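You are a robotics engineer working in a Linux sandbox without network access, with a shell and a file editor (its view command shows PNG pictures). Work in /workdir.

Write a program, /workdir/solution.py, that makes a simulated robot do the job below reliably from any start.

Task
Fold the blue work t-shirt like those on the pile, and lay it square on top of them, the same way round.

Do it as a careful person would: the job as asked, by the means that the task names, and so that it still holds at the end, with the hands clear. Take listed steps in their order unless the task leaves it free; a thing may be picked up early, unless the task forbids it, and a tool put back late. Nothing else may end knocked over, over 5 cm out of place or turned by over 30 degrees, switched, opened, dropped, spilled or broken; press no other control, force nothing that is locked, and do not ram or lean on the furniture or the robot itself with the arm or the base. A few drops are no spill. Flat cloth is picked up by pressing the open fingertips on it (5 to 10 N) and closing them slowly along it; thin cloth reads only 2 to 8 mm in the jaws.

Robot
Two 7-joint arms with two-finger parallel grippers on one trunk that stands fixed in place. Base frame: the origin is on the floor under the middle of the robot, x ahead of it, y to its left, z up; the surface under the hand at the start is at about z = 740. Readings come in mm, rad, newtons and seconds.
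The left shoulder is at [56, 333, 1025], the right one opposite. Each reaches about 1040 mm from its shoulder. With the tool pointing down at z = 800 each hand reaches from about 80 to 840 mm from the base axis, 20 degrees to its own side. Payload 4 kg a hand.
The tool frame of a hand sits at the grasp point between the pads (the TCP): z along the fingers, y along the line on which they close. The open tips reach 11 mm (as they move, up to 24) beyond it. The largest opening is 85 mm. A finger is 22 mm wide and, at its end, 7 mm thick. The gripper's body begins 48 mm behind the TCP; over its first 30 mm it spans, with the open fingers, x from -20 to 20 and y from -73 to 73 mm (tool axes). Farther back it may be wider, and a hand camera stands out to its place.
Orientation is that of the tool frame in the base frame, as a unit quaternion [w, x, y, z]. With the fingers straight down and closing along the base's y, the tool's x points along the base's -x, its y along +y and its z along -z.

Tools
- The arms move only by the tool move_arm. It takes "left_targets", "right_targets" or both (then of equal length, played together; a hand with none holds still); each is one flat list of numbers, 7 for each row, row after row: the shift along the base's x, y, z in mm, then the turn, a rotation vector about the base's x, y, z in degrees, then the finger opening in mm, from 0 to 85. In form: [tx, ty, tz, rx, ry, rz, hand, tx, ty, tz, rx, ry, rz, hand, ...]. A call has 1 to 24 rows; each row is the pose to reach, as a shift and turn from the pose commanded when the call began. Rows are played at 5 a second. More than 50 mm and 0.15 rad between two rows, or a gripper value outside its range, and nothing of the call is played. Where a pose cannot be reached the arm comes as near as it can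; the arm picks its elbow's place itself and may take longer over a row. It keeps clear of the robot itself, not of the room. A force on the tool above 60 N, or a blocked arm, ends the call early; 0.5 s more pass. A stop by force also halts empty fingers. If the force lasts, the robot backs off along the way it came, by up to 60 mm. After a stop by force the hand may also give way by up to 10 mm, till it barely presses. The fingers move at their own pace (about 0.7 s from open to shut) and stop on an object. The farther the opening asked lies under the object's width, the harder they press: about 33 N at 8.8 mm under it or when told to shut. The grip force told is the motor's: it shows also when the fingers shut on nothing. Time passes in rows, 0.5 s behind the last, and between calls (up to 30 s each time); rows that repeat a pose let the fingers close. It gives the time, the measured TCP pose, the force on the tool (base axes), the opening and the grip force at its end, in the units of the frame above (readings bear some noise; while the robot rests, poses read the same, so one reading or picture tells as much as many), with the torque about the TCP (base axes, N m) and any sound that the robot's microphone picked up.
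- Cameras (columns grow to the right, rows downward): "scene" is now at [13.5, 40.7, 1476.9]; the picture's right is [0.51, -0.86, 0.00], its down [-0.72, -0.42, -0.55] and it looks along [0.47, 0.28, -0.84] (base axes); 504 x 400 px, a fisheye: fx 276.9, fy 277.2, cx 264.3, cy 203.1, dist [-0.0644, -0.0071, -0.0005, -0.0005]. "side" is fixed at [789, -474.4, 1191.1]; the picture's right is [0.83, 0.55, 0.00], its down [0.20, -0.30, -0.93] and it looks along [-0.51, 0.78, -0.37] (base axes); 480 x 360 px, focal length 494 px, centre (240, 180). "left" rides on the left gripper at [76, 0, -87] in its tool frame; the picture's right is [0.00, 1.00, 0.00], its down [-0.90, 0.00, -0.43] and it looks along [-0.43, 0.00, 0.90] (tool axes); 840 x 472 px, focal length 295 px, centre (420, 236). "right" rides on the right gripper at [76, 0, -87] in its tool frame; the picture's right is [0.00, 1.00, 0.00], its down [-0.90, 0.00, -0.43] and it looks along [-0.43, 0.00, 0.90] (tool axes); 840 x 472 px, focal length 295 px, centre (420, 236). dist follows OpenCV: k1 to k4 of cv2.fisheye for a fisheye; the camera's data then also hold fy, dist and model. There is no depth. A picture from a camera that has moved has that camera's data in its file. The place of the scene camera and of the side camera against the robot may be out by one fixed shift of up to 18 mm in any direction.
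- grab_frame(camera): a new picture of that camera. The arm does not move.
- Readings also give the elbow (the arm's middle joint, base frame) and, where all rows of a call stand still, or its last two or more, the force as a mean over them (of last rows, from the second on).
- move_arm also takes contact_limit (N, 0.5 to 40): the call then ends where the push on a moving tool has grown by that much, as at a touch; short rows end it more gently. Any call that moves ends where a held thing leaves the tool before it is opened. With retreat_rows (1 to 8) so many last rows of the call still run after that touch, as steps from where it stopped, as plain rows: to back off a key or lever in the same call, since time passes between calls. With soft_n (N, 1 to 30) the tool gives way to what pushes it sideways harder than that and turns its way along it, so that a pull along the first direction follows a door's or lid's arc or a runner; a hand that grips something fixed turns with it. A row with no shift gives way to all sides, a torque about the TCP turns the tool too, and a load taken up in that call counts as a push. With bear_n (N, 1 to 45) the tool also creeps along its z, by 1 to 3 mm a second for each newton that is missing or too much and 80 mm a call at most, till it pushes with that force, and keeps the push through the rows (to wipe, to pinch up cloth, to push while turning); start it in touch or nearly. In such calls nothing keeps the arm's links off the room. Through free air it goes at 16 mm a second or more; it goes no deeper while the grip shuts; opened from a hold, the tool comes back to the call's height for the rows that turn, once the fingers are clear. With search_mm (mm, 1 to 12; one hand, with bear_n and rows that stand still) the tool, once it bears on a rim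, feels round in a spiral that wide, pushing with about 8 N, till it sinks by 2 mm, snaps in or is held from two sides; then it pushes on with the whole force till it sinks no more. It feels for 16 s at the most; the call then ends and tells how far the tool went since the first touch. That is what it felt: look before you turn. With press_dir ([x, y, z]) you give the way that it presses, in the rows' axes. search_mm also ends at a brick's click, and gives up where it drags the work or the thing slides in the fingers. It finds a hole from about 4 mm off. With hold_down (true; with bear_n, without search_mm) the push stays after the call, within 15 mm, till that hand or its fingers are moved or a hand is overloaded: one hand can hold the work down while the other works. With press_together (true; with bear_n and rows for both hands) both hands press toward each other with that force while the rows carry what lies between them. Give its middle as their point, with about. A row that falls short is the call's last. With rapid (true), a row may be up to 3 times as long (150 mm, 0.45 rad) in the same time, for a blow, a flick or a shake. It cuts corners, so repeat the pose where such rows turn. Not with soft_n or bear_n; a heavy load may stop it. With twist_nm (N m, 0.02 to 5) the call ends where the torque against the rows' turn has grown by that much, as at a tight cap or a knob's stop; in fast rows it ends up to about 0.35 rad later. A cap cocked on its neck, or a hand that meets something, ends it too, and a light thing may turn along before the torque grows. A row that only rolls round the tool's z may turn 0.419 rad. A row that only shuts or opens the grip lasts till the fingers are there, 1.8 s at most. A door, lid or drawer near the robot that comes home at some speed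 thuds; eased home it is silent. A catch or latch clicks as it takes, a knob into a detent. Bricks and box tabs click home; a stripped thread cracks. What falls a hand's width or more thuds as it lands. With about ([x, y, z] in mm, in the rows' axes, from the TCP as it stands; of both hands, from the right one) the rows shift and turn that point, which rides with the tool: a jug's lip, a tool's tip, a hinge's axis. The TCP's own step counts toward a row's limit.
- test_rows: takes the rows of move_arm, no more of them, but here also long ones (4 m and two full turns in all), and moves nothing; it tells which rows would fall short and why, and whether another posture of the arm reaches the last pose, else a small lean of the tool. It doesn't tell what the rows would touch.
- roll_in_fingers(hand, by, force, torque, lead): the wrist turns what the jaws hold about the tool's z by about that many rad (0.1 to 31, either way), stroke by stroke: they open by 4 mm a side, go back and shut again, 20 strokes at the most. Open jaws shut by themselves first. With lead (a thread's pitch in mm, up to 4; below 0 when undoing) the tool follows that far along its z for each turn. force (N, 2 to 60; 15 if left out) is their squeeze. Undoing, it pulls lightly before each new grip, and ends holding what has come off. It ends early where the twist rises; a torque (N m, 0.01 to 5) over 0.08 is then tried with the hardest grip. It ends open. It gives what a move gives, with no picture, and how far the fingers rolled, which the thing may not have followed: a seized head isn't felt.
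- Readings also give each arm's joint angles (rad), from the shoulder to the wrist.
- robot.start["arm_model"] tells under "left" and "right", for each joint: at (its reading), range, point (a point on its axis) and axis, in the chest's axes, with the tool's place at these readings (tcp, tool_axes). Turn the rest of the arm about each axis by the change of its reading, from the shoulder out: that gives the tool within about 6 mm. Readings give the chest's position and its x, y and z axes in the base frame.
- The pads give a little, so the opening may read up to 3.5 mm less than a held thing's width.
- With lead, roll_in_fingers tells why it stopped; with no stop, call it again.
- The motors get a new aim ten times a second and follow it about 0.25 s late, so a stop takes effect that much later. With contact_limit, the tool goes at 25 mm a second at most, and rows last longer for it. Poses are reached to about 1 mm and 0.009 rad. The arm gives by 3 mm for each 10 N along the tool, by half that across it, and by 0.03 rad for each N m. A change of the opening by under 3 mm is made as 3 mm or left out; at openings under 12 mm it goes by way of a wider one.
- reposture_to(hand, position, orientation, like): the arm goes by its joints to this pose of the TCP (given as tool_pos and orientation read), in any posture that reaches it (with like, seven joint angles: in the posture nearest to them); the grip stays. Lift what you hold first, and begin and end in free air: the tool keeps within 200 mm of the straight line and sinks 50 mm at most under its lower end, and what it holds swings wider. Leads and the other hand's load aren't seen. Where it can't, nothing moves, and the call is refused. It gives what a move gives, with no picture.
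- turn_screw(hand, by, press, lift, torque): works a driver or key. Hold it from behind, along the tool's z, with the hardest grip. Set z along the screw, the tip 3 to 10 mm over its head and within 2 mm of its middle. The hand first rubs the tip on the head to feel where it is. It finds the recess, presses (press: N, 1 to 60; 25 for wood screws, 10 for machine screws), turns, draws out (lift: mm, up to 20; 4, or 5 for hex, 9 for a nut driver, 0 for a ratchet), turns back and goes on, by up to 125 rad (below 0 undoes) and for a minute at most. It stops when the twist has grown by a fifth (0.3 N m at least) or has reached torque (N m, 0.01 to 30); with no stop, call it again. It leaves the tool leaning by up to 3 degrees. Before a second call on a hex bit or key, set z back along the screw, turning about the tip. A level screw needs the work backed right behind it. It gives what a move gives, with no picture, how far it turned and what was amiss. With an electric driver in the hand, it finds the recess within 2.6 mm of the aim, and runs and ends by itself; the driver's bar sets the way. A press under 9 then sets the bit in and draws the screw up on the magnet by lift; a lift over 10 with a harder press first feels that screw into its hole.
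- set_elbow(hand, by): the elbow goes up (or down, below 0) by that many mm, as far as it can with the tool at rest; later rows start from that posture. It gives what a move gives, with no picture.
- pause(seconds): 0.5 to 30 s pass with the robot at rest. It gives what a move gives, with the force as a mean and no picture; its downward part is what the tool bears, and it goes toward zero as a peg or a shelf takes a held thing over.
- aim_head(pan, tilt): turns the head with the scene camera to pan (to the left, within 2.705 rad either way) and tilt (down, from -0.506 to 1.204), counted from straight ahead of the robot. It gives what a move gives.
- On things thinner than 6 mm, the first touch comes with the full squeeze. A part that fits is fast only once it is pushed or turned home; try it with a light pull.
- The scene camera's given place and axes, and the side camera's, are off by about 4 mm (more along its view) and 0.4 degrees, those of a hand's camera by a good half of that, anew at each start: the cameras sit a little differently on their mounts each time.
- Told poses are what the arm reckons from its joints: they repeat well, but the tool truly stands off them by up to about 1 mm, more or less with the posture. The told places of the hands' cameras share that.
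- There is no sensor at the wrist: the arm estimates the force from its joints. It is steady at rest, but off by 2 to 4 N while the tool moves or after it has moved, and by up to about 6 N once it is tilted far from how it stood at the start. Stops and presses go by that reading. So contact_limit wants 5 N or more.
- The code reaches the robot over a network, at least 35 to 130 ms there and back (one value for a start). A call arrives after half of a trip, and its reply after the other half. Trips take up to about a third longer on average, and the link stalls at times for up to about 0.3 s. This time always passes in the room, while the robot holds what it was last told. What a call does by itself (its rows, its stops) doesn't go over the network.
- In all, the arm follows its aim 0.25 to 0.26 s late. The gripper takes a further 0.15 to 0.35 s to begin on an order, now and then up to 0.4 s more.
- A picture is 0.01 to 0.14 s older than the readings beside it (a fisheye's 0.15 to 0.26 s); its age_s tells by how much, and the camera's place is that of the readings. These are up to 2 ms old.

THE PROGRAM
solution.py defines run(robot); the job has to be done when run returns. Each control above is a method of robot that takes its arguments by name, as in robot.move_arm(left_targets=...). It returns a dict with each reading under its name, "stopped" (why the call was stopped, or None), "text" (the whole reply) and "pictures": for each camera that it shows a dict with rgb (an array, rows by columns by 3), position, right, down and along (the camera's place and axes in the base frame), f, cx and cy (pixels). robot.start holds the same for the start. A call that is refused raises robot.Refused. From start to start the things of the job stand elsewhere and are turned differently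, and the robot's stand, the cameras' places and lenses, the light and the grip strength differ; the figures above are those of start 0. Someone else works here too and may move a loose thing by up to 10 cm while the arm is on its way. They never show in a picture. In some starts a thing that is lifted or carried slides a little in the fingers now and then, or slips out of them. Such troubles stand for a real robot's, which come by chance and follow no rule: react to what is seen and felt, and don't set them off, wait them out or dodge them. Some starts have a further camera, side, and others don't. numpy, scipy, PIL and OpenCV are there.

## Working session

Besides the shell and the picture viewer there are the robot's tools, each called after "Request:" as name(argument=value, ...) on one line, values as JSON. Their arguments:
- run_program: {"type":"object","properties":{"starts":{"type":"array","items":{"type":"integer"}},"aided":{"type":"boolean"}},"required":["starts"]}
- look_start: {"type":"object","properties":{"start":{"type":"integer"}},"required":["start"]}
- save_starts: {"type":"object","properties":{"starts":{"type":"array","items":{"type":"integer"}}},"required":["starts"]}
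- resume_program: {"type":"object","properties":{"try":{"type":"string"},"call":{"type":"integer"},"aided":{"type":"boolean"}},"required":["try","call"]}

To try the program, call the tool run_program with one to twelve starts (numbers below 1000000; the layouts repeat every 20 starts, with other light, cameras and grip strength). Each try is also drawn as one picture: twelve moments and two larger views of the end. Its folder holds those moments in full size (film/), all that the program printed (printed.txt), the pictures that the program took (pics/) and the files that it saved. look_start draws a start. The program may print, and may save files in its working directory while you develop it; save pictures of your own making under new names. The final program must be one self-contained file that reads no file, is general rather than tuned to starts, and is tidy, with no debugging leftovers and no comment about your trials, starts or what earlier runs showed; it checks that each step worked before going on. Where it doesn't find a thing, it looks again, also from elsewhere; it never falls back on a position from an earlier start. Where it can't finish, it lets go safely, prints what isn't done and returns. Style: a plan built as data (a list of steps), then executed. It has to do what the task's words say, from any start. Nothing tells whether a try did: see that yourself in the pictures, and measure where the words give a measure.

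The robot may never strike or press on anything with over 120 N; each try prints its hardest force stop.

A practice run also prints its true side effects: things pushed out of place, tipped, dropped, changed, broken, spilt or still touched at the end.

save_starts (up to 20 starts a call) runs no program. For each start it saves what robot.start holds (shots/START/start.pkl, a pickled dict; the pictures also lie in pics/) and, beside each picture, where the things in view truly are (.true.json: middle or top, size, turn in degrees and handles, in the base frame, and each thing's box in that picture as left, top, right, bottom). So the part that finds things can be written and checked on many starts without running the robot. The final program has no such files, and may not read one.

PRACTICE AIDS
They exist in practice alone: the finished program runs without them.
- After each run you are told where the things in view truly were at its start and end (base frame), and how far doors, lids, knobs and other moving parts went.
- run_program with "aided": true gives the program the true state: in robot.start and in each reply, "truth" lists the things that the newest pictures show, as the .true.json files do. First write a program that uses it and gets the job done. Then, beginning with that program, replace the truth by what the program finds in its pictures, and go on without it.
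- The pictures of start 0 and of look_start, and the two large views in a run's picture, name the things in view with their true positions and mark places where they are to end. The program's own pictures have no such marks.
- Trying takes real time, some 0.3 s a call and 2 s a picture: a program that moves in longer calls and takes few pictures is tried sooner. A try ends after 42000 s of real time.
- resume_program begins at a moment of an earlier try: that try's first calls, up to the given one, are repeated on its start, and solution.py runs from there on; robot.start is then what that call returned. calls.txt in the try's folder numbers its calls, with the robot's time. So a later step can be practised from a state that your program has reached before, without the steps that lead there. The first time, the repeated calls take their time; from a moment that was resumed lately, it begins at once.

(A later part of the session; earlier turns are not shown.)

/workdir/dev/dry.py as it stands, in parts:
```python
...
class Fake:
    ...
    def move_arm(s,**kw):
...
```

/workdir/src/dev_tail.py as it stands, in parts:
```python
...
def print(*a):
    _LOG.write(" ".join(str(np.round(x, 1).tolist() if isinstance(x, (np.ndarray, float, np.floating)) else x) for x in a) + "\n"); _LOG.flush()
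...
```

View /workdir/start0/pics/000_scene.png

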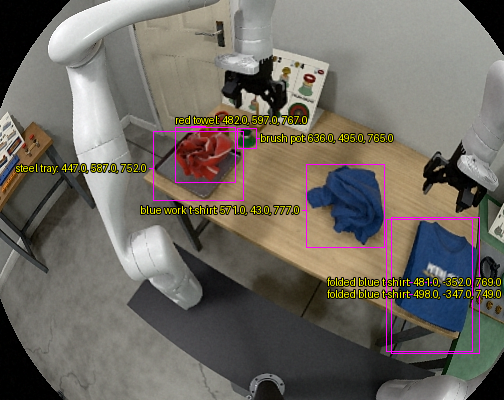

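```bash
cd /workdir; ls runs/018_start42 runs/018_start42/pics runs/018_start42/film; cat dev/looks.py; cat dev/lg.sh; ls v | head -80
```

```text
runs/018_start42:
calls.txt
film
film.png
log.txt
pics
printed.txt
solution.py

runs/018_start42/film:
00_0s.png
01_23s.png
02_48s.png
03_72s.png
04_96s.png
05_118s.png
06_141s.png
07_169s.png
08_216s.png
09_254s.png
10_318s.png
11_355s.png

runs/018_start42/pics:
000_left.json
000_left.png
000_right.json
000_right.png
000_scene.json
000_scene.png
000_side.json
000_side.png
006_right.json
006_right.png
008_right.json
008_right.png
016_right.json
016_right.png
018_right.json
018_right.png
021_right.json
021_right.png
023_right.json
023_right.png
031_right.json
031_right.png
033_right.json
033_right.png
036_left.json
036_left.png
037_right.json
037_right.png
053_right.json
053_right.png
056_right.json
056_right.png
058_left.json
058_left.png
059_right.json
059_right.png
070_scene.json
070_scene.png
072_scene.json
072_scene.png
080_right.json
080_right.png
082_right.json
082_right.png
084_left.json
084_left.png
085_right.json
085_right.png
105_right.json
105_right.png
107_right.json
107_right.png
110_left.json
110_left.png
111_right.json
111_right.png
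130_right.json
130_right.png
132_right.json
132_right.png
134_left.json
134_left.png
135_right.json
135_right.png
154_right.json
154_right.png
156_right.json
156_right.png
158_left.json
158_left.png
159_right.json
159_right.png
173_right.json
173_right.png
175_right.json
175_right.png
178_left.json
178_left.png
179_right.json
179_right.png
186_right.json
186_right.png
189_right.json
189_right.png
191_left.json
191_left.png
192_right.json
192_right.png
200_scene.json
200_scene.png
205_right.json
205_right.png
207_right.json
207_right.png
# usage: looks.py RUN cols width start[:from[:to]]...   mosaics of each look, in the T frame
exec(open('/workdir/dev/vt.py').read())
def looks(run,k):
    fs=[f for f in sorted(glob.glob(f'/workdir/runs/{run}_start{k}/pics/*_right.json')) if '/000_' not in f]
    fs=[f for f in fs if json.load(open(f))['position'][2]>1290]
    return [(fs[i].split('/')[-1][:3],[geo.load(f[:-5]+'.png') for f in fs[i:i+2]]) for i in range(0,len(fs)-1,2)]
if __name__=='__main__':
    run,n,w=sys.argv[1],int(sys.argv[2]),int(sys.argv[3]); ims=[];lab=[]
    for a in sys.argv[4:]:
        a=[int(x) for x in a.split(':')]; k=a[0]; dx,dy=OFF[k%20]
        for name,P in looks(run,k)[(a[1] if len(a)>1 else 4):(a[2] if len(a)>2 else None)]:
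            pile=P[0]['position'][1]-dy<-100 and OFF[k%20][1]>-560 and abs(P[0]['position'][1]-70)>5
            y=P[0]['position'][1]-dy if pile else 85
            v=TopView(P,795 if pile else 745); c=Canvas(v.rgb,220+dx,1010+dx,y-400+dy,y+400+dy,1.0,0.7)
            ims.append(geo.grid(c.im[:,:,::-1],220,1010,y-400,y+400,1.0)); lab.append(f'{k}:{name}')
        while len(ims)%n and os.environ.get('PAD'): ims.append(ims[-1]*0); lab.append('')
    mont(ims,'/workdir/v/m.png',n,w,lab)
#!/bin/bash
r=$1; shift
for k in "$@"; do echo "== $k"; sed -E 's/real [0-9]+ //; s/F \[[^]]*\] //g' /workdir/runs/${r}_start$k/log.txt | grep -vE "take_pictures|\.release\]|set_down\] " | sed -E "s/'own_corners'/oc/; s/'//g" | cut -c1-230; done
a.png
b.png
m.png
m2.png
m_right.png
m_scene.png
```

```bash
cd /workdir; python3 dev/looks.py 018 3 520 42:3; bash dev/lg.sh 018 42 | cut -c1-200
```

```text
== 42
layout 5 None
step: find the pile, the shirt and the free table
1 [survey.unwind] t 6.0  | l [389, 607, 1100] lean 0 w 85.2 g 0.1
2 [survey.unwind] t 16.4  | r [377, -98, 1203] lean 10 w 85.2 g 0.0
     truth {centre: [539, -83, 777], top_z: 848, oc: [[453, -147, 742], [525, -53, 742], [421, 4, 741], [506, -150, 741]], neck: [617, 43, 742]} pic 6
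9 [set_down.touch_down] t 27.4 TOUCH | r [406, -504, 780] lean 0 w 36.4 g 0.0
10 [survey.feel_height] t 28.2  | r [406, -504, 778] lean 0 w 36.4 g 0.3
     truth {centre: [539, -83, 777], top_z: 848, oc: [[453, -147, 742], [525, -53, 742], [421, 4, 741], [506, -150, 741]], neck: [617, 43, 742]} pic 14
     truth {centre: [539, -83, 777], top_z: 848, oc: [[453, -147, 742], [525, -53, 742], [421, 4, 741], [506, -150, 741]], neck: [617, 43, 742]} pic 18
21 [set_down.touch_down] t 43.7 TOUCH | r [383, 160, 741] lean 0 w 36.4 g 0.0
22 [survey.feel_height] t 44.4  | r [383, 160, 741] lean 0 w 36.8 g 1.0
     truth {centre: [539, -83, 777], top_z: 848, oc: [[453, -147, 742], [525, -53, 742], [421, 4, 741], [506, -150, 741]], neck: [617, 43, 742]} pic 26
step: open the shirt by its sleeves
31 [set_down.touch_down] t 57.3 TOUCH | l [438, 4, 744] lean 0 w 40.0 g 0.4
32 [set_down.touch_down] t 59.0 TOUCH | r [471, -202, 744] lean 0 w 39.6 g 0.3
33 [open_by_sleeves.pinch] t 64.5  | l [439, 2, 745] lean 1 w 4.4 g 13.1 | r [472, -201, 745] lean 1 w 4.0 g 11.8
34 [open_by_sleeves.pinch] t 66.7  | l [439, 2, 746] lean 1 w 12.4 g 0.0 | r [472, -201, 746] lean 1 w 12.0 g 0.1
35 [open_by_sleeves.pinch] t 72.2  | l [439, 2, 746] lean 1 w 4.8 g 7.3 | r [472, -201, 746] lean 1 w 4.4 g 8.8
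36 [run.open_by_sleeves] t 78.4  | l [444, 287, 1092] lean 1 w 4.8 g 7.6 | r [445, -263, 1057] lean 1 w 4.4 g 9.0
37 [run.open_by_sleeves] t 81.8  | l [623, 188, 765] lean 1 w 4.8 g 7.2 | r [634, -277, 825] lean 1 w 4.0 g 8.7
     truth {centre: [572, -41, 755], top_z: 811, oc: [[339, -235, 741], [330, 202, 755], [614, 195, 747], [636, -307, 741]], neck: [613, 15, 742]} pic 43
step: lay it out face down
48 [set_down.touch_down] t 97.3 TOUCH | l [340, 189, 743] lean 0 w 36.8 g 0.1
49 [set_down.touch_down] t 98.8 TOUCH | r [345, -221, 744] lean 1 w 36.8 g 0.6
50 [lay_face_down.pinch] t 104.4  | l [340, 189, 745] lean 0 w 2.8 g 10.2 | r [346, -221, 745] lean 1 w 5.6 g 7.1
51 [lay_face_down.pinch] t 107.2  | l [340, 188, 745] lean 0 w 12.0 g 0.1 | r [345, -220, 746] lean 1 w 12.0 g 0.1
52 [lay_face_down.pinch] t 112.8  | l [340, 188, 745] lean 0 w 2.4 g 6.3 | r [346, -220, 746] lean 1 w 4.4 g 9.2
53 [lay_face_down.carry] t 118.4  | l [913, 59, 1423] lean 88 w 2.4 g 5.9 | r [885, -345, 1423] lean 75 w 4.4 g 9.0
55 [lay_face_down.carry] t 119.8  | l [914, 60, 1423] lean 88 w 2.4 g 6.0 | r [885, -345, 1423] lean 75 w 4.4 g 8.8
57 [lay_face_down.carry] t 125.6  | l [338, 101, 804] lean 0 w 2.4 g 6.1 | r [309, -304, 804] lean 5 w 4.0 g 7.9
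58 [lay_face_down.carry] t 126.7  | l [288, 105, 754] lean 0 w 2.4 g 5.4 | r [259, -301, 754] lean 17 w 4.0 g 8.1
     truth {centre: [604, -129, 746], top_z: 772, oc: [[238, -318, 740], [303, 106, 742], [775, 69, 741], [736, -351, 741]], neck: [902, -152, 742]} pic 64
step: fold in the sleeves
69 [set_down.touch_down] t 144.2 TOUCH | l [779, 101, 746] lean 8 w 34.4 g 0.6
70 [set_down.touch_down] t 145.8 TOUCH | r [714, -390, 745] lean 0 w 36.4 g 0.1
71 [fold_in.pinch] t 151.4  | l [781, 100, 747] lean 8 w 6.4 g 5.2 | r [715, -389, 746] lean 0 w 5.2 g 41.7
72 [fold_in.pinch] t 154.2  | l [781, 100, 747] lean 7 w 12.0 g 0.2
73 [fold_in.pinch] t 155.6  | l [781, 100, 748] lean 8 w 4.4 g 42.0
74 [fold_in.fold_over] t 158.6  | l [762, -99, 755] lean 22 w 4.4 g 41.8
77 [fold_sleeves.fold_in] t 162.1  | l [773, 50, 883] lean 16 w 34.4 g 0.1
78 [fold_in.fold_over] t 165.1  | r [729, -193, 756] lean 0 w 5.2 g 41.7
81 [fold_sleeves.fold_in] t 168.9  | r [716, -343, 885] lean 0 w 34.0 g 0.0
     truth {centre: [615, -131, 751], top_z: 795, oc: [[253, -341, 742], [315, 112, 742], [792, -66, 753], [760, -206, 757]], neck: [905, -152, 742]} pic 85
step: stretch it out
step: fold in the corners of the hem
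90 [set_down.touch_down] t 184.2 TOUCH | l [329, 104, 744] lean 0 w 34.4 g 0.0
91 [set_down.touch_down] t 185.7 TOUCH | r [270, -319, 745] lean 12 w 36.4 g 0.2
92 [fold_in.pinch] t 191.3  | l [330, 102, 745] lean 0 w 5.6 g 5.8 | r [270, -318, 746] lean 12 w 5.2 g 8.3
93 [fold_in.pinch] t 194.2  | l [330, 101, 745] lean 0 w 12.4 g 0.0 | r [270, -319, 747] lean 12 w 12.0 g 0.2
94 [fold_in.pinch] t 199.8  | l [330, 102, 745] lean 0 w 3.2 g 41.8 | r [270, -319, 747] lean 12 w 3.6 g 9.9
95 [fold_in.fold_over] t 201.9  | l [318, -42, 757] lean 1 w 3.6 g 42.0
98 [fold_corners.fold_in] t 206.0  | l [330, 107, 887] lean 0 w 34.4 g 0.0
99 [fold_in.fold_over] t 208.3  | r [282, -165, 757] lean 3 w 3.6 g 9.5
102 [fold_corners.fold_in] t 212.2  | r [270, -315, 888] lean 3 w 34.4 g 0.1
     truth {centre: [614, -132, 752], top_z: 795, oc: [[263, -186, 754], [313, -67, 748], [792, -66, 753], [759, -206, 757]], neck: [905, -152, 742]} pic 106
step: straighten the sides
111 [set_down.touch_down] t 226.8 TOUCH | l [567, 11, 748] lean 0 w 34.4 g 0.0
112 [set_down.touch_down] t 228.4 TOUCH | r [483, -252, 745] lean 0 w 36.0 g 0.3
113 [straighten_sides.pinch] t 233.9  | l [568, 10, 747] lean 1 w 4.0 g 41.4 | r [484, -252, 746] lean 0 w 6.8 g 9.8
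114 [straighten_sides.pinch] t 237.1  | r [484, -253, 748] lean 0 w 12.4 g 0.1
115 [straighten_sides.pinch] t 238.7  | r [484, -253, 748] lean 0 w 4.8 g 42.1
116 [straighten_sides.fold_over] t 240.8  | l [563, -26, 756] lean 0 w 4.0 g 41.6
119 [run.straighten_sides] t 244.5  | l [573, 93, 885] lean 0 w 34.0 g 0.0
120 [straighten_sides.fold_over] t 246.1  | r [487, -207, 758] lean 0 w 4.8 g 41.7
123 [run.straighten_sides] t 249.8  | r [476, -327, 889] lean 0 w 34.0 g 0.0
     truth {centre: [613, -131, 752], top_z: 797, oc: [[269, -189, 756], [314, -68, 748], [792, -67, 754], [754, -209, 757]], neck: [904, -155, 742]} pic 127
step: fold it in half
132 [set_down.touch_down] t 264.4 TOUCH | l [310, -9, 745] lean 0 w 35.6 g 0.6
133 [set_down.touch_down] t 265.9 TOUCH | r [293, -201, 747] lean 3 w 36.0 g 0.2
134 [fold_in_half.pinch] t 271.5  | l [312, -10, 746] lean 0 w 2.8 g 12.6 | r [293, -201, 748] lean 3 w 3.2 g 12.3
135 [fold_in_half.pinch] t 274.1  | l [312, -10, 747] lean 0 w 12.0 g 0.0 | r [293, -200, 749] lean 3 w 12.0 g 0.0
136 [fold_in_half.pinch] t 279.7  | l [312, -10, 747] lean 0 w 2.8 g 15.9 | r [293, -200, 749] lean 3 w 2.8 g 5.5
137 [run.fold_in_half] t 280.9  | l [246, -3, 752] lean 0 w 2.8 g 15.9 | r [230, -197, 753] lean 14 w 2.8 g 5.0
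138 [fold_in_half.fold_over] t 286.3  | l [722, -43, 768] lean 11 w 2.8 g 15.0 | r [707, -237, 769] lean 0 w 2.8 g 5.7
     truth {centre: [651, -140, 755], top_z: 804, oc: [[703, -236, 785], [731, -97, 776], [746, -59, 750], [717, -208, 757]], neck: [869, -155, 742]} pic 144
step: turn it on the table
149 [set_down.touch_down] t 305.0 TOUCH | l [569, -43, 753] lean 0 w 40.0 g 0.4
150 [set_down.touch_down] t 306.9 TOUCH | r [774, -230, 748] lean 5 w 40.8 g 0.2
151 [turn_collar_right.slide] t 311.1  | l [581, 11, 750] lean 0 w 40.0 g 0.2 | r [400, -203, 746] lean 0 w 40.8 g 0.9
152 [turn_collar_right.slide] t 312.2  | l [579, 9, 836] lean 0 w 40.0 g 0.0 | r [399, -203, 833] lean 0 w 40.8 g 0.2
     truth {centre: [488, -81, 754], top_z: 804, oc: [[399, -149, 785], [540, -151, 775], [579, -168, 750], [424, -152, 757]], neck: [485, -295, 742]} pic 156
step: bring the pile within reach
step: lay the shirt on the pile
161 [set_down.touch_down] t 326.9 TOUCH | l [379, 74, 749] lean 0 w 46.0 g 0.1
162 [set_down.touch_down] t 328.9 TOUCH | r [594, 81, 751] lean 0 w 46.0 g 0.4
163 [lay_on_pile.pinch] t 330.7  | l [379, 73, 751] lean 1 w 6.4 g 41.7 | r [595, 81, 752] lean 0 w 2.0 g 41.7
164 [lay_on_pile.carry] t 337.0  | l [483, -226, 1199] lean 31 w 5.6 g 42.0 | r [626, -382, 1197] lean 14 w 2.0 g 42.4
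165 [lay_on_pile.carry] t 341.1  | l [651, -392, 1187] lean 65 w 5.2 g 42.3 | r [651, -606, 1186] lean 24 w 2.0 g 42.0
167 [lay_on_pile.carry] t 345.4  | l [237, -395, 793] lean 9 w 5.2 g 42.2 | r [237, -609, 789] lean 0 w 2.0 g 42.2
     truth {centre: [414, -501, 789], top_z: 822, oc: [[456, -380, 786], [458, -647, 775], [557, -661, 758], [501, -424, 782]], neck: [626, -447, 756]} pic 173
step: put the pile back in its place
done
```

View /workdir/v/m.png

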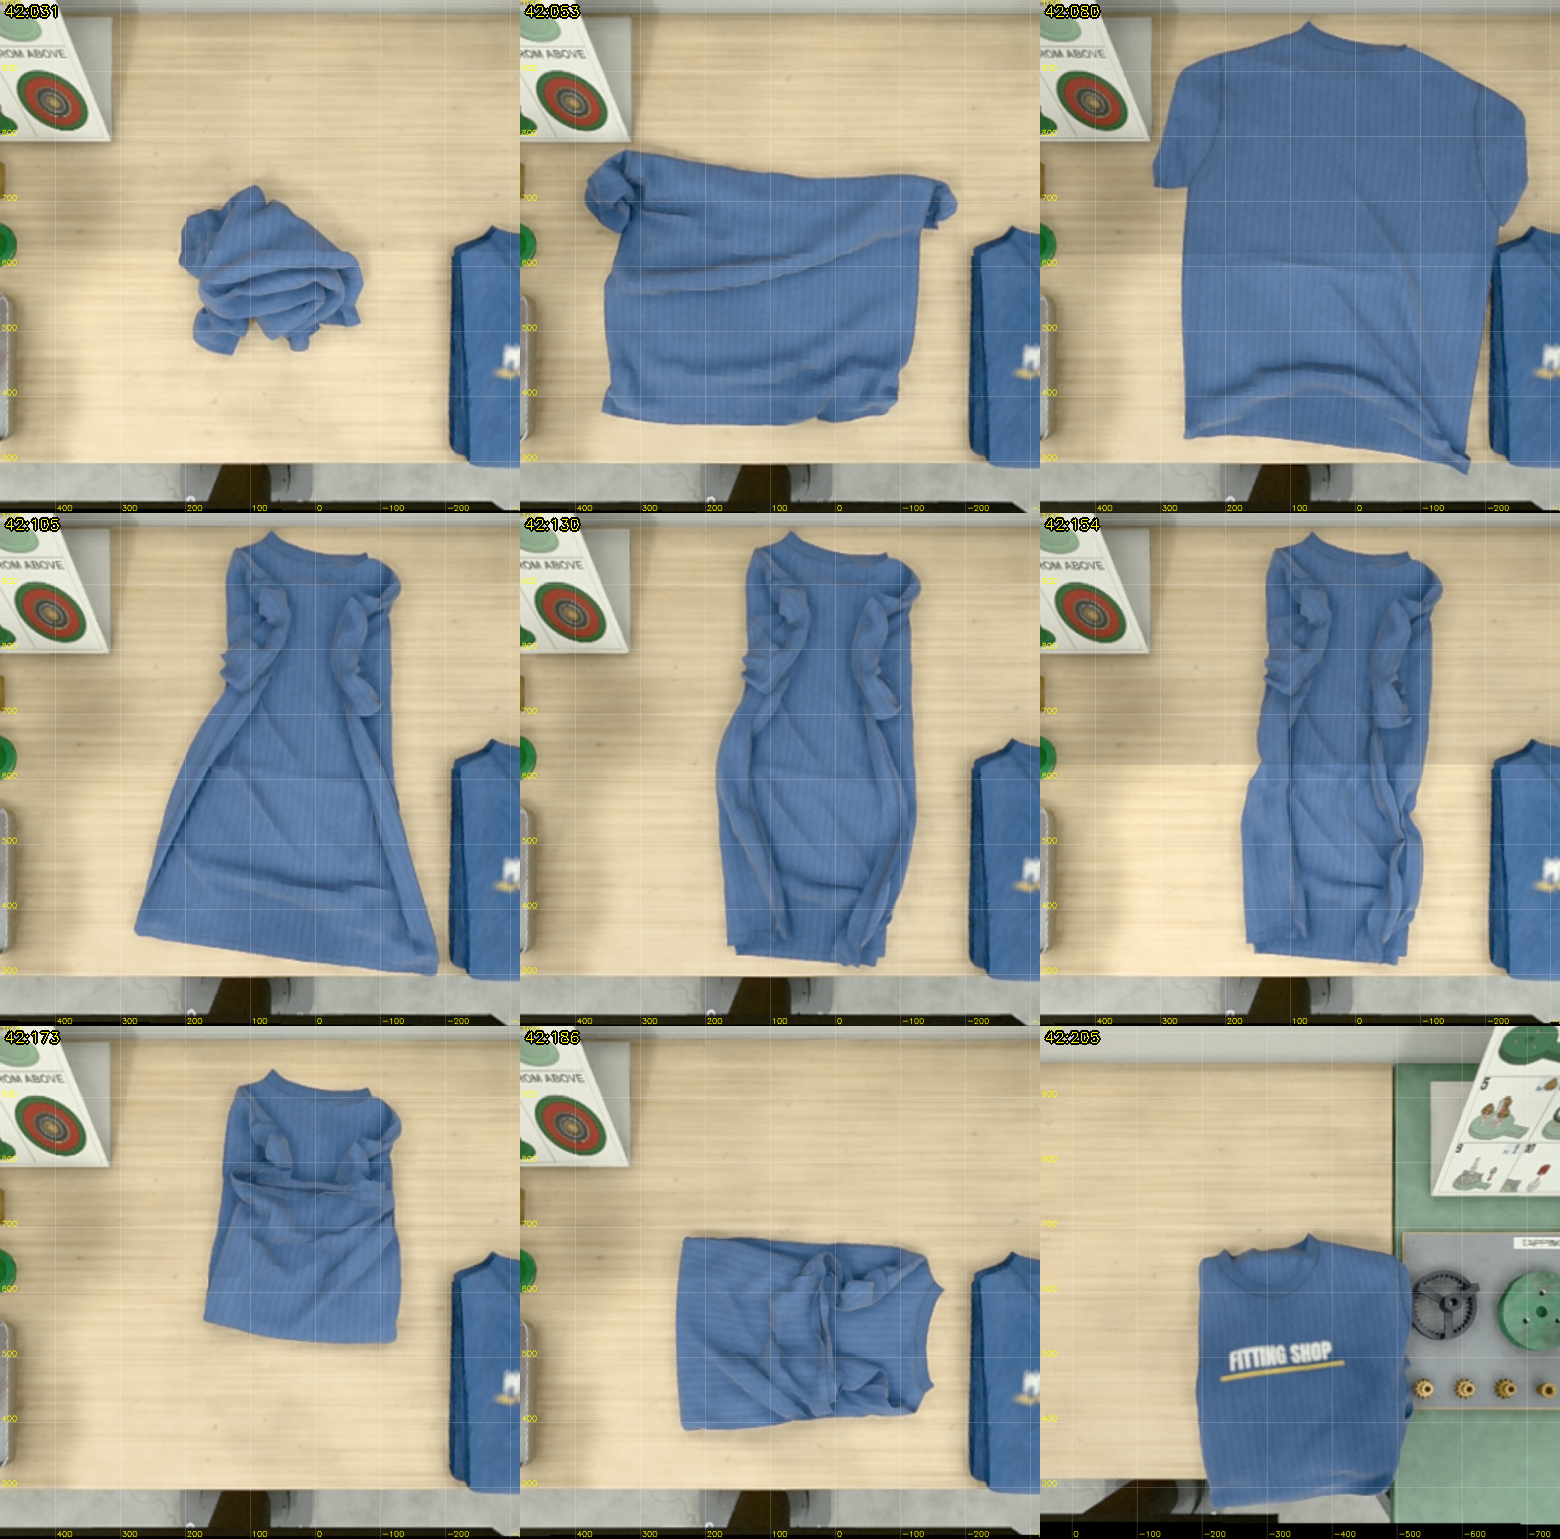

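```bash
cd /workdir; cp solution.py old/solution_020.py; cp src/c_steps.py old/c_steps_020.py
for r in 009_start4 010_start4 011_start4 012_start4 015_start4; do echo "== $r"; head -3 runs/$r/calls.txt | cut -c1-200; wc -l runs/$r/calls.txt; ls -l --time-style=full-iso runs/$r/printed.txt | cut -c30-; done
echo; sed -n '125,160p' runs/018_start42/calls.txt | cut -c1-160
cat > solution.py <<'X'
import time
def run(robot):
    print("begin", time.time(), robot.start["t"])
    r = robot.move_arm(left_targets=[0, 0, 5, 0, 0, 0, 85] * 10)
    print("end", time.time(), r["t"])
X
```

```text
== 009_start4
1 1.5 s aim_head
2 10.3 s reposture_to
3 19.4 s reposture_to
61 runs/009_start4/calls.txt
27-01-01 13:20:28.396744665 +0000 runs/009_start4/printed.txt
== 010_start4
1 1.5 s aim_head
2 10.3 s reposture_to
3 19.4 s reposture_to
61 runs/010_start4/calls.txt
27-01-01 13:40:26.597807846 +0000 runs/010_start4/printed.txt
== 011_start4
1 1.5 s aim_head
2 10.3 s reposture_to
3 19.4 s reposture_to
59 runs/011_start4/calls.txt
27-01-01 13:44:47.692608784 +0000 runs/011_start4/printed.txt
== 012_start4
1 1.5 s aim_head
2 10.3 s reposture_to
3 19.4 s reposture_to
75 runs/012_start4/calls.txt
27-01-01 14:07:33.279355787 +0000 runs/012_start4/printed.txt
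== 015_start4
1 1.5 s aim_head
2 10.3 s reposture_to
3 19.4 s reposture_to
65 runs/015_start4/calls.txt
27-01-01 17:15:40.226352521 +0000 runs/015_start4/printed.txt

125 254.1 s grab_frame
126 255.5 s move_arm
127 255.5 s grab_frame
128 261.2 s move_arm
129 261.3 s grab_frame
130 261.5 s grab_frame
131 262.9 s move_arm
132 264.4 s move_arm
133 265.9 s move_arm
134 271.5 s move_arm
135 274.1 s move_arm
136 279.7 s move_arm
137 280.9 s move_arm
138 286.3 s move_arm
139 287.7 s move_arm
140 288.7 s move_arm
141 294.0 s move_arm
142 294.1 s grab_frame
143 295.6 s move_arm
144 295.6 s grab_frame
145 301.7 s move_arm
146 301.8 s grab_frame
147 302.0 s grab_frame
148 303.4 s move_arm
149 305.0 s move_arm
150 306.9 s move_arm
151 311.1 s move_arm
152 312.2 s move_arm
153 316.7 s move_arm
154 316.8 s grab_frame
155 318.1 s move_arm
156 318.1 s grab_frame
157 322.9 s move_arm
158 322.9 s grab_frame
159 323.2 s grab_frame
160 325.0 s move_arm
```

Request:
resume_program(try="018_start42", call=1, aided=true)

```text
start 42: the program ran to its end; ended at 9 s after 1 calls; force stops 0; side effects: none; picture: runs/021_start42/film.png
truly, at the start (base frame, mm): blue work t-shirt middle [539.0, -83.0, 777.0], its own corners (two of the hem, then the upper outer ends) [[453.0, -147.0, 742.0], [525.0, -53.0, 742.0], [421.0, 4.0, 741.0], [506.0, -150.0, 741.0]], the middle of its top edge [617.0, 43.0, 742.0], 14% lying open; folded blue t-shirt middle [431.0, -502.0, 769.0], turned -89.0 degrees; folded blue t-shirt middle [448.0, -497.0, 749.0], turned -91.0 degrees; brush pot middle [586.0, 345.0, 765.0], turned -90.0 degrees; red towel middle [432.0, 447.0, 767.0], its own corners [[403.0, 468.0, 745.0], [359.0, 345.0, 745.0], [509.0, 403.0, 768.0], [527.0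, 565.0, 741.0]], 25% lying open; steel tray middle [397.0, 437.0, 752.0], turned -90.0 degrees; pot strainer middle [570.0, 441.0, 760.0], turned -90.0 degrees; brush block middle [684.0, 355.0, 753.0], turned -90.0 degrees
truly, at the end (base frame, mm): blue work t-shirt middle [539.0, -83.0, 777.0], its own corners (two of the hem, then the upper outer ends) [[453.0, -147.0, 742.0], [525.0, -53.0, 742.0], [421.0, 4.0, 741.0], [506.0, -150.0, 741.0]], the middle of its top edge [617.0, 43.0, 742.0], 14% lying open; folded blue t-shirt middle [431.0, -502.0, 769.0], turned -89.0 degrees; folded blue t-shirt middle [448.0, -497.0, 749.0], turned -91.0 degrees; red towel middle [432.0, 447.0, 767.0], its own corners [[403.0, 468.0, 745.0], [359.0, 345.0, 745.0], [509.0, 403.0, 768.0], [527.0, 565.0, 741.0]], 25% lying open; pot funnel middle [570.0, 523.0, 762.0], turned -90.0 degrees; steel tray middle [397.0, 437.0, 752.0], turned -90.0 degrees; pot strainer middle [570.0, 441.0, 760.0], turned -90.0 degrees
begin 1798851978.7151449 6.0
end 1798851980.9983125 8.6
```

Request:
resume_program(try="018_start44", call=1, aided=true)

```text
start 44: the program ran to its end; ended at 9 s after 1 calls; force stops 0; side effects: none; picture: runs/022_start44/film.png
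truly, at the start (base frame, mm): blue work t-shirt middle [431.0, -20.0, 777.0], its own corners (two of the hem, then the upper outer ends) [[344.0, -82.0, 742.0], [418.0, 11.0, 742.0], [317.0, 70.0, 741.0], [397.0, -86.0, 741.0]], the middle of its top edge [513.0, 103.0, 742.0], 14% lying open; pot brush middle [634.0, 405.0, 802.0], turned -90.0 degrees; brush pot middle [536.0, 395.0, 765.0], turned -90.0 degrees; brush block middle [634.0, 405.0, 753.0], turned -90.0 degrees; pot strainer middle [520.0, 491.0, 760.0], turned -90.0 degrees; brush pot leaflet middle [791.0, 422.0, 873.0], turned -90.0 degrees; dust lid middle [608.0, 487.0, 750.0], turned -90.0 degrees; red towel middle [382.0, 497.0, 767.0], its own corners [[353.0, 518.0, 745.0], [309.0, 395.0, 745.0], [459.0, 453.0, 768.0], [477.0, 615.0, 741.0]], 25% lying open; folded blue t-shirt middle [381.0, -452.0, 769.0], turned -89.0 degrees; folded blue t-shirt middle [398.0, -447.0, 749.0], turned -91.0 degrees
truly, at the end (base frame, mm): blue work t-shirt middle [431.0, -20.0, 777.0], its own corners (two of the hem, then the upper outer ends) [[344.0, -82.0, 742.0], [418.0, 11.0, 742.0], [317.0, 70.0, 741.0], [397.0, -86.0, 741.0]], the middle of its top edge [513.0, 103.0, 742.0], 14% lying open; red towel middle [382.0, 497.0, 767.0], its own corners [[353.0, 518.0, 745.0], [309.0, 395.0, 745.0], [459.0, 453.0, 768.0], [477.0, 615.0, 741.0]], 25% lying open; pot funnel middle [520.0, 573.0, 762.0], turned -90.0 degrees; steel tray middle [347.0, 487.0, 752.0], turned -90.0 degrees; pot strainer middle [520.0, 491.0, 760.0], turned -90.0 degrees; folded blue t-shirt middle [381.0, -452.0, 769.0], turned -89.0 degrees; folded blue t-shirt middle [398.0, -447.0, 749.0], turned -91.0 degrees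; pot brush middle [634.0, 405.0, 802.0], turned -90.0 degrees
begin 1798852027.1971297 5.9
end 1798852029.2312891 8.5
```

```bash
cd /workdir; grep -E "^[0-9]+ " runs/018_start42/log.txt | awk '{n=$1; name=$2; r=$4; t=$6; printf "%s %s dreal %d dsim %.1f ratio %.0f\n", n, name, r-pr, t-pt, (r-pr)/(t-pt+0.001); pr=r; pt=t}' | awk 'NR%2==0' | head -70; echo; ls runs/015_start4 runs/012_start4; head -30 runs/015_start4/log.txt | cut -c1-150
```

```text
2 [survey.unwind] dreal 9 dsim 10.4 ratio 1
5 [survey.take_pictures] dreal 2 dsim 1.4 ratio 1
8 [feel_height.set_down] dreal 1 dsim 0.8 ratio 1
10 [survey.feel_height] dreal 2 dsim 0.8 ratio 2
13 [see_pile.take_pictures] dreal 2 dsim 1.2 ratio 2
17 [see_shirt.take_pictures] dreal 2 dsim 1.2 ratio 2
20 [feel_height.set_down] dreal 1 dsim 1.0 ratio 1
22 [survey.feel_height] dreal 1 dsim 0.7 ratio 1
25 [see_shirt.take_pictures] dreal 2 dsim 1.4 ratio 1
30 [pinch.set_down] dreal 40 dsim 1.5 ratio 27
32 [set_down.touch_down] dreal 103 dsim 1.7 ratio 61
34 [open_by_sleeves.pinch] dreal 165 dsim 2.2 ratio 75
36 [run.open_by_sleeves] dreal 412 dsim 6.2 ratio 66
38 [open_by_sleeves.release] dreal 73 dsim 1.4 ratio 52
40 [see_shirt.take_pictures] dreal 26 dsim 4.0 ratio 6
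44 [pinch.set_down] dreal 6 dsim 4.5 ratio 1
48 [set_down.touch_down] dreal 71 dsim 1.6 ratio 44
50 [lay_face_down.pinch] dreal 308 dsim 5.6 ratio 55
52 [lay_face_down.pinch] dreal 330 dsim 5.6 ratio 59
55 [lay_face_down.carry] dreal 57 dsim 1.4 ratio 41
58 [lay_face_down.carry] dreal 54 dsim 1.1 ratio 49
60 [lay_face_down.release] dreal 26 dsim 1.1 ratio 24
63 [see_shirt.take_pictures] dreal 3 dsim 1.2 ratio 2
68 [pinch.set_down] dreal 53 dsim 2.3 ratio 23
70 [set_down.touch_down] dreal 78 dsim 1.6 ratio 49
72 [fold_in.pinch] dreal 140 dsim 2.8 ratio 50
74 [fold_in.fold_over] dreal 147 dsim 3.0 ratio 49
76 [fold_over.release] dreal 44 dsim 0.9 ratio 49
78 [fold_in.fold_over] dreal 107 dsim 3.0 ratio 36
80 [fold_over.release] dreal 25 dsim 1.0 ratio 25
82 [see_shirt.take_pictures] dreal 6 dsim 5.3 ratio 1
86 [pinch.set_down] dreal 6 dsim 4.9 ratio 1
90 [set_down.touch_down] dreal 30 dsim 1.4 ratio 21
92 [fold_in.pinch] dreal 136 dsim 5.6 ratio 24
94 [fold_in.pinch] dreal 156 dsim 5.6 ratio 28
96 [fold_over.release] dreal 52 dsim 1.4 ratio 37
98 [fold_corners.fold_in] dreal 48 dsim 1.6 ratio 30
100 [fold_over.release] dreal 28 dsim 1.4 ratio 20
102 [fold_corners.fold_in] dreal 1 dsim 1.4 ratio 1
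105 [see_shirt.take_pictures] dreal 3 dsim 1.3 ratio 2
110 [pinch.set_down] dreal 25 dsim 2.3 ratio 11
112 [set_down.touch_down] dreal 39 dsim 1.6 ratio 24
114 [straighten_sides.pinch] dreal 117 dsim 3.2 ratio 37
116 [straighten_sides.fold_over] dreal 86 dsim 2.1 ratio 41
118 [fold_over.release] dreal 39 dsim 1.1 ratio 35
120 [straighten_sides.fold_over] dreal 70 dsim 1.6 ratio 44
122 [fold_over.release] dreal 27 dsim 1.1 ratio 25
124 [see_shirt.take_pictures] dreal 4 dsim 4.2 ratio 1
128 [pinch.set_down] dreal 7 dsim 5.7 ratio 1
132 [set_down.touch_down] dreal 69 dsim 1.5 ratio 46
134 [fold_in_half.pinch] dreal 185 dsim 5.6 ratio 33
136 [fold_in_half.pinch] dreal 161 dsim 5.6 ratio 29
138 [fold_in_half.fold_over] dreal 159 dsim 5.4 ratio 29
140 [fold_over.release] dreal 25 dsim 1.0 ratio 25
143 [see_shirt.take_pictures] dreal 3 dsim 1.6 ratio 2
148 [slide.set_down] dreal 20 dsim 1.7 ratio 12
150 [set_down.touch_down] dreal 62 dsim 1.9 ratio 33
152 [turn_collar_right.slide] dreal 34 dsim 1.1 ratio 31
155 [see_shirt.take_pictures] dreal 2 dsim 1.4 ratio 1
160 [pinch.set_down] dreal 36 dsim 2.1 ratio 17
162 [set_down.touch_down] dreal 70 dsim 2.0 ratio 35
164 [lay_on_pile.carry] dreal 215 dsim 6.3 ratio 34
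167 [lay_on_pile.carry] dreal 143 dsim 4.3 ratio 33
169 [lay_on_pile.release] dreal 22 dsim 1.0 ratio 22
172 [see_pile.take_pictures] dreal 2 dsim 1.3 ratio 2

runs/012_start4:
calls.txt
film
film.png
log.txt
pics
printed.txt
solution.py

runs/015_start4:
calls.txt
film
film.png
log.txt
pics
printed.txt
solution.py
1 [down] real 3 t 121.3  | l [300, 301, 1075] F [0.8, 0.2, 0.6] w 32.0 g 0.0 | r [551, -81, 761] F [0.1, 0.8, 0.5] w 85.2 g 0.1
2 [touch] real 51 t 123.4 stopped in row 5 (right hand): the force on the tool changed by as much as  | l [300, 301, 1075] F [0.3, 0.2, 0.8] w 32.0 g 
3 [slide] real 145 t 125.9  | l [300, 301, 1075] F [0.4, 0.2, 0.7] w 32.0 g 0.2 | r [331, -21, 734] F [1.6, 1.5, 2.5] w 85.2 g 0.1
4 [go] real 190 t 127.8  | l [300, 301, 1075] F [0.4, 0.1, 0.5] w 32.0 g 0.0 | r [331, -20, 831] F [0.4, 1.0, -1.7] w 85.2 g 0.1
5 [view] real 192 t 130.2  | l [281, 460, 1100] F [1.2, 0.9, 0.5] w 32.0 g 0.1 | r [280, 1, 1208] F [-1.4, 0.0, 1.0] w 85.2 g 0.1
   truth {'centre': [463, -24, 755], 'top_z': 804, 'own_corners': [[538, -48, 746], [592, 40, 795], [551, 12, 753], [495, -199, 741]], 'lies_open': 0.
[472.07849961 -30.19675174] 178.4448568026707 [569.6217166   62.19004829] [ 344.54633257 -121.76938068]
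7 [down] real 220 t 135.6  | l [570, 62, 760] F [0.0, 0.5, -0.5] w 85.2 g 0.2 | r [344, -121, 758] F [-0.8, 1.2, 0.6] w 85.2 g 0.1
8 [touch] real 300 t 137.5 stopped in row 4 (left hand): the force on the tool changed by as much as w | l [570, 61, 738] F [1.0, 0.7, 2.6] w 85.2 g 0
9 [touch] real 378 t 139.3 stopped in row 4 (right hand): the force on the tool changed by as much as  | l [570, 62, 738] F [1.3, 0.3, 2.2] w 85.2 g 0
10 [spin] real 519 t 142.3  | l [348, 110, 736] F [1.3, 0.5, 3.3] w 86.1 g 0.7 | r [531, -119, 735] F [-0.9, -0.8, 4.1] w 86.5 g 1.3
11 [up] real 562 t 143.4  | l [348, 109, 825] F [-0.5, 0.1, -0.6] w 85.2 g 0.0 | r [531, -118, 823] F [-1.0, 0.6, 0.1] w 85.2 g 0.1
12 [view] real 578 t 147.9  | l [281, 460, 1099] F [-0.7, 0.1, 0.5] w 85.2 g 0.0 | r [279, 1, 1208] F [-1.3, 0.3, -0.5] w 85.2 g 0.1
   truth {'centre': [436, 1, 754], 'top_z': 804, 'own_corners': [[467, 75, 745], [382, 143, 775], [401, 92, 753], [614, 13, 741]], 'lies_open': 0.31, 
[445.00427317   5.7784166 ] -94.91947923279201 [547.80109904  92.2816685 ] [ 339.63477773 -110.61432128]
14 [down] real 600 t 153.3  | l [548, 91, 758] F [-0.5, -0.4, 0.9] w 85.2 g 0.0 | r [339, -110, 759] F [-0.9, 0.9, 0.1] w 85.2 g 0.1
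15 [touch] real 673 t 155.3 stopped in row 5 (left hand): the force on the tool changed by as much as w | l [548, 90, 734] F [0.5, 0.7, 3.6] w 85.2 g 
16 [touch] real 740 t 157.2 stopped in row 4 (right hand): the force on the tool changed by as much as  | l [548, 91, 734] F [0.9, 0.2, 2.9] w 85.2 g 
17 [spin] real 877 t 159.6  | l [426, 141, 733] F [1.9, -0.4, 4.3] w 85.2 g 0.8 | r [488, -141, 737] F [-2.6, -0.5, 6.2] w 85.5 g 0.2
   SHORT left 81.2 [3.058, -0.822, 2.41, 1.998, 0.874, 0.667, -3.065] ['left hand out of reach, approached as far as the arm can: row 1 (row 1: joint 
   SHORT right 73.4 [0.354, 0.737, -0.093, 1.773, 0.113, 0.632, -1.717] ['left hand out of reach, approached as far as the arm can: row 1 (row 1: join
18 [up] real 909 t 160.3  | l [426, 143, 742] F [0.2, -0.3, -0.3] w 85.2 g 0.0 | r [490, -141, 753] F [0.4, 0.6, -0.3] w 85.2 g 0.1
   SHORT left 465.3 [3.06, -0.684, 2.433, 1.962, 0.632, 0.73, -3.06] ['left hand out of reach, approached as far as the arm can: row 2 (row 2: joint 1
   SHORT right 476.2 [0.297, 0.649, -0.173, 1.726, 0.148, 0.782, -1.534] ['left hand out of reach, approached as far as the arm can: row 2 (row 2: joi
19 [view] real 930 t 161.4  | l [427, 143, 793] F [-0.7, 1.1, -0.3] w 85.2 g 0.1 | r [490, -141, 806] F [-0.3, 0.7, 0.6] w 85.2 g 0.2
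   truth {'centre': [444, -2, 754], 'top_z': 804, 'own_corners': [[398, 65, 745], [296, 33, 777], [349, 19, 753], [527, 154, 741]], 'lies_open': 0.31,
   pile [398.0, -447.0, 749.0] -91.0 0
   pile [381.0, -452.0, 769.0] -89.0 0
```

```bash
cd /workdir; python3 dev/looks.py 018 6 330 40:3:6 41:3:6 44:3:6 52:3:6 59:3:6 42:3:6; cp v/m.png v/a.png; for r in 016 017; do for d in runs/${r}_start*; do echo -n "$d: "; grep -E "^layout|^variant|trouble|done" $d/log.txt | tr '\n' '|' | cut -c1-200; echo; done; done; bash dev/lg.sh 020 63 | cut -c1-170 | sed -n '8,70p'
```

```text
runs/016_start0: layout 0 None|

runs/016_start1: layout 1 None|

runs/016_start10: layout 10 None|

runs/016_start11: layout 11 None|

runs/016_start2: layout 2 None|

runs/016_start3: layout 3 None|

runs/016_start4: layout 4 None|

runs/016_start5: layout 5 None|

runs/016_start6: layout 6 None|

runs/016_start7: layout 7 None|

runs/016_start8: layout 8 None|

runs/016_start9: layout 9 None|

runs/017_start21: layout 15 None|

runs/017_start22: layout 5 None|

runs/017_start25: layout 5 None|

runs/017_start27: layout 10 None|

runs/017_start28: layout 0 None|

runs/017_start29: layout 5 None|

runs/017_start31: layout 11 None|

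runs/017_start35: layout 7 None|

runs/017_start36: layout 5 None|

runs/017_start37: layout 11 None|

runs/017_start38: layout 10 None|

runs/017_start39: layout 10 None|

10 [survey.feel_height] t 29.8  | r [456, -453, 778] lean 0 w 35.6 g 0.1
     truth {centre: [559, -32, 777], top_z: 848, oc: [[462, -76, 742], [552, 1, 742], [463, 78, 741], [512, -90, 741]], neck: [662, 74, 742]} pic 14
     truth {centre: [559, -32, 777], top_z: 848, oc: [[462, -76, 742], [552, 1, 742], [463, 78, 741], [512, -90, 741]], neck: [662, 74, 742]} pic 18
21 [set_down.touch_down] t 46.0 TOUCH | r [554, 223, 742] lean 9 w 35.6 g 0.1
22 [survey.feel_height] t 46.7  | r [554, 224, 742] lean 9 w 36.0 g 0.2
     truth {centre: [559, -32, 777], top_z: 848, oc: [[462, -76, 742], [552, 1, 742], [463, 78, 741], [512, -90, 741]], neck: [662, 74, 742]} pic 26
step: open the shirt by its sleeves
31 [set_down.touch_down] t 59.7 TOUCH | l [480, 74, 744] lean 0 w 39.6 g 0.2
32 [set_down.touch_down] t 61.5 TOUCH | r [469, -132, 744] lean 0 w 39.6 g 0.4
33 [open_by_sleeves.pinch] t 67.0  | l [481, 73, 745] lean 0 w 4.0 g 44.7 | r [469, -131, 745] lean 0 w 4.0 g 13.0
34 [open_by_sleeves.change_hands] t 71.1  | l [582, 147, 747] lean 0 w 3.6 g 44.9 | r [350, 101, 746] lean 0 w 4.0 g 12.1
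35 [open_by_sleeves.change_hands] t 72.4  | l [582, 147, 746] lean 0 w 39.6 g 0.0 | r [350, 100, 746] lean 0 w 40.0 g 0.0
36 [open_by_sleeves.change_hands] t 75.2  | l [347, 337, 878] lean 0 w 39.6 g 0.0 | r [585, -90, 877] lean 0 w 40.0 g 0.1
39 [set_down.touch_down] t 83.0 TOUCH | l [351, 99, 743] lean 0 w 39.6 g 0.5
40 [set_down.touch_down] t 84.7 TOUCH | r [583, 141, 745] lean 0 w 40.0 g 0.1
41 [change_hands.pinch] t 90.2  | l [353, 98, 744] lean 1 w 4.0 g 16.4 | r [584, 142, 746] lean 0 w 4.0 g 44.9
42 [open_by_sleeves.change_hands] t 94.2  | l [352, 195, 947] lean 0 w 3.6 g 15.7 | r [569, -11, 944] lean 1 w 4.0 g 44.5
43 [run.open_by_sleeves] t 100.4  | l [615, 264, 958] lean 1 w 3.6 g 16.2 | r [614, -239, 973] lean 0 w 4.0 g 44.6
44 [run.open_by_sleeves] t 102.3  | l [674, 257, 828] lean 1 w 3.6 g 16.2 | r [675, -186, 765] lean 0 w 4.0 g 44.7
     truth {centre: [586, 34, 757], top_z: 829, oc: [[357, 248, 743], [359, -193, 742], [703, -196, 746], [639, 317, 747]], neck: [585, -28, 746]} pic 50
step: lay it out face down
55 [set_down.touch_down] t 117.2 TOUCH | l [373, 242, 743] lean 1 w 36.7 g 0.3
56 [set_down.touch_down] t 118.8 TOUCH | r [378, -174, 744] lean 0 w 36.4 g 0.1
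57 [lay_face_down.pinch] t 124.3  | l [374, 242, 744] lean 1 w 5.2 g 9.4 | r [378, -173, 745] lean 0 w 2.0 g 45.0
58 [lay_face_down.carry] t 129.7  | l [320, 240, 1435] lean 42 w 5.2 g 8.1 | r [241, -166, 1434] lean 43 w 1.6 g 44.8
60 [lay_face_down.carry] t 130.7  | l [320, 240, 1435] lean 42 w 5.2 g 8.0 | r [241, -166, 1434] lean 43 w 1.6 g 44.9
62 [lay_face_down.carry] t 136.3  | l [845, 138, 892] lean 23 w 5.2 g 8.5 | r [767, -268, 891] lean 6 w 1.6 g 44.4
63 [lay_face_down.carry] t 138.3  | l [979, 112, 753] lean 48 w 5.2 g 7.7 | r [901, -294, 754] lean 25 w 1.6 g 44.6
     truth {centre: [645, -19, 747], top_z: 775, oc: [[971, 125, 758], [872, -271, 758], [413, -240, 741], [547, 250, 759]], neck: [341, 51, 742]} pic 69
body [334.0, 52.0] -13.2 [281.5, 37.6] -11.0 672.0
step: fold in the sleeves
74 [set_down.touch_down] t 154.3 TOUCH | l [562, 240, 747] lean 0 w 36.4 g 0.5
75 [set_down.touch_down] t 155.9 TOUCH | r [438, -225, 746] lean 1 w 36.0 g 0.0
76 [fold_sleeves.pinch] t 161.4  | l [563, 239, 748] lean 0 w 4.0 g 32.5 | r [438, -224, 747] lean 0 w 6.8 g 11.3
77 [fold_in.fold_over] t 164.0  | l [525, 85, 759] lean 0 w 4.0 g 33.3
80 [fold_sleeves.fold_in] t 167.7  | l [495, 225, 890] lean 0 w 34.0 g 0.1
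81 [fold_in.fold_over] t 170.4  | r [478, -49, 759] lean 0 w 6.8 g 11.0
84 [fold_sleeves.fold_in] t 173.9  | r [390, -163, 890] lean 0 w 33.7 g 0.0
     truth {centre: [647, -15, 750], top_z: 790, oc: [[967, 129, 763], [858, -265, 760], [453, -46, 763], [507, 63, 766]], neck: [342, 49, 742]} pic 88
step: straighten the sides
step: bring the pile within reach
step: lay the shirt on the pile
shoulders [[48.0, 131.5], [38.0, -114.0]]
93 [set_down.touch_down] t 188.1 TOUCH | l [416, 169, 744] lean 8 w 37.3 g 0.1
94 [set_down.touch_down] t 190.1 TOUCH | r [352, -70, 745] lean 8 w 36.0 g 0.0
95 [take_edge.sweep_shut] t 192.2  | l [432, 165, 744] lean 8 w 3.6 g 5.0 | r [366, -73, 745] lean 8 w 4.0 g 17.4
96 [lay_on_pile.carry] t 197.2  | l [593, 127, 1397] lean 44 w 2.0 g 45.7 | r [537, -114, 1395] lean 40 w 3.6 g 15.8
98 [lay_on_pile.carry] t 202.4  | l [568, -330, 1392] lean 72 w 2.0 g 45.4 | r [571, -577, 1391] lean 43 w 3.6 g 15.6
100 [lay_on_pile.carry] t 206.4  | l [282, -331, 1096] lean 20 w 2.0 g 44.0 | r [284, -579, 1095] lean 1 w 3.6 g 14.9
102 [lay_on_pile.carry] t 210.4  | l [597, -330, 805] lean 28 w 2.0 g 44.9 | r [600, -577, 804] lean 1 w 3.6 g 15.4
103 [lay_on_pile.finish] t 211.8  | l [598, -330, 804] lean 28 w 30.1 g 0.2 | r [600, -577, 804] lean 1 w 30.4 g 0.1
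104 [lay_on_pile.finish] t 213.3  | l [623, -329, 914] lean 34 w 30.1 g 0.0 | r [625, -577, 914] lean 1 w 30.4 g 0.1
     truth {centre: [469, -448, 786], top_z: 828, oc: [[626, -302, 741], [573, -475, 783], [391, -624, 777], [419, -281, 741]], neck: [583, -471, 803]} pic 108
step: put the pile back in its place
done
```

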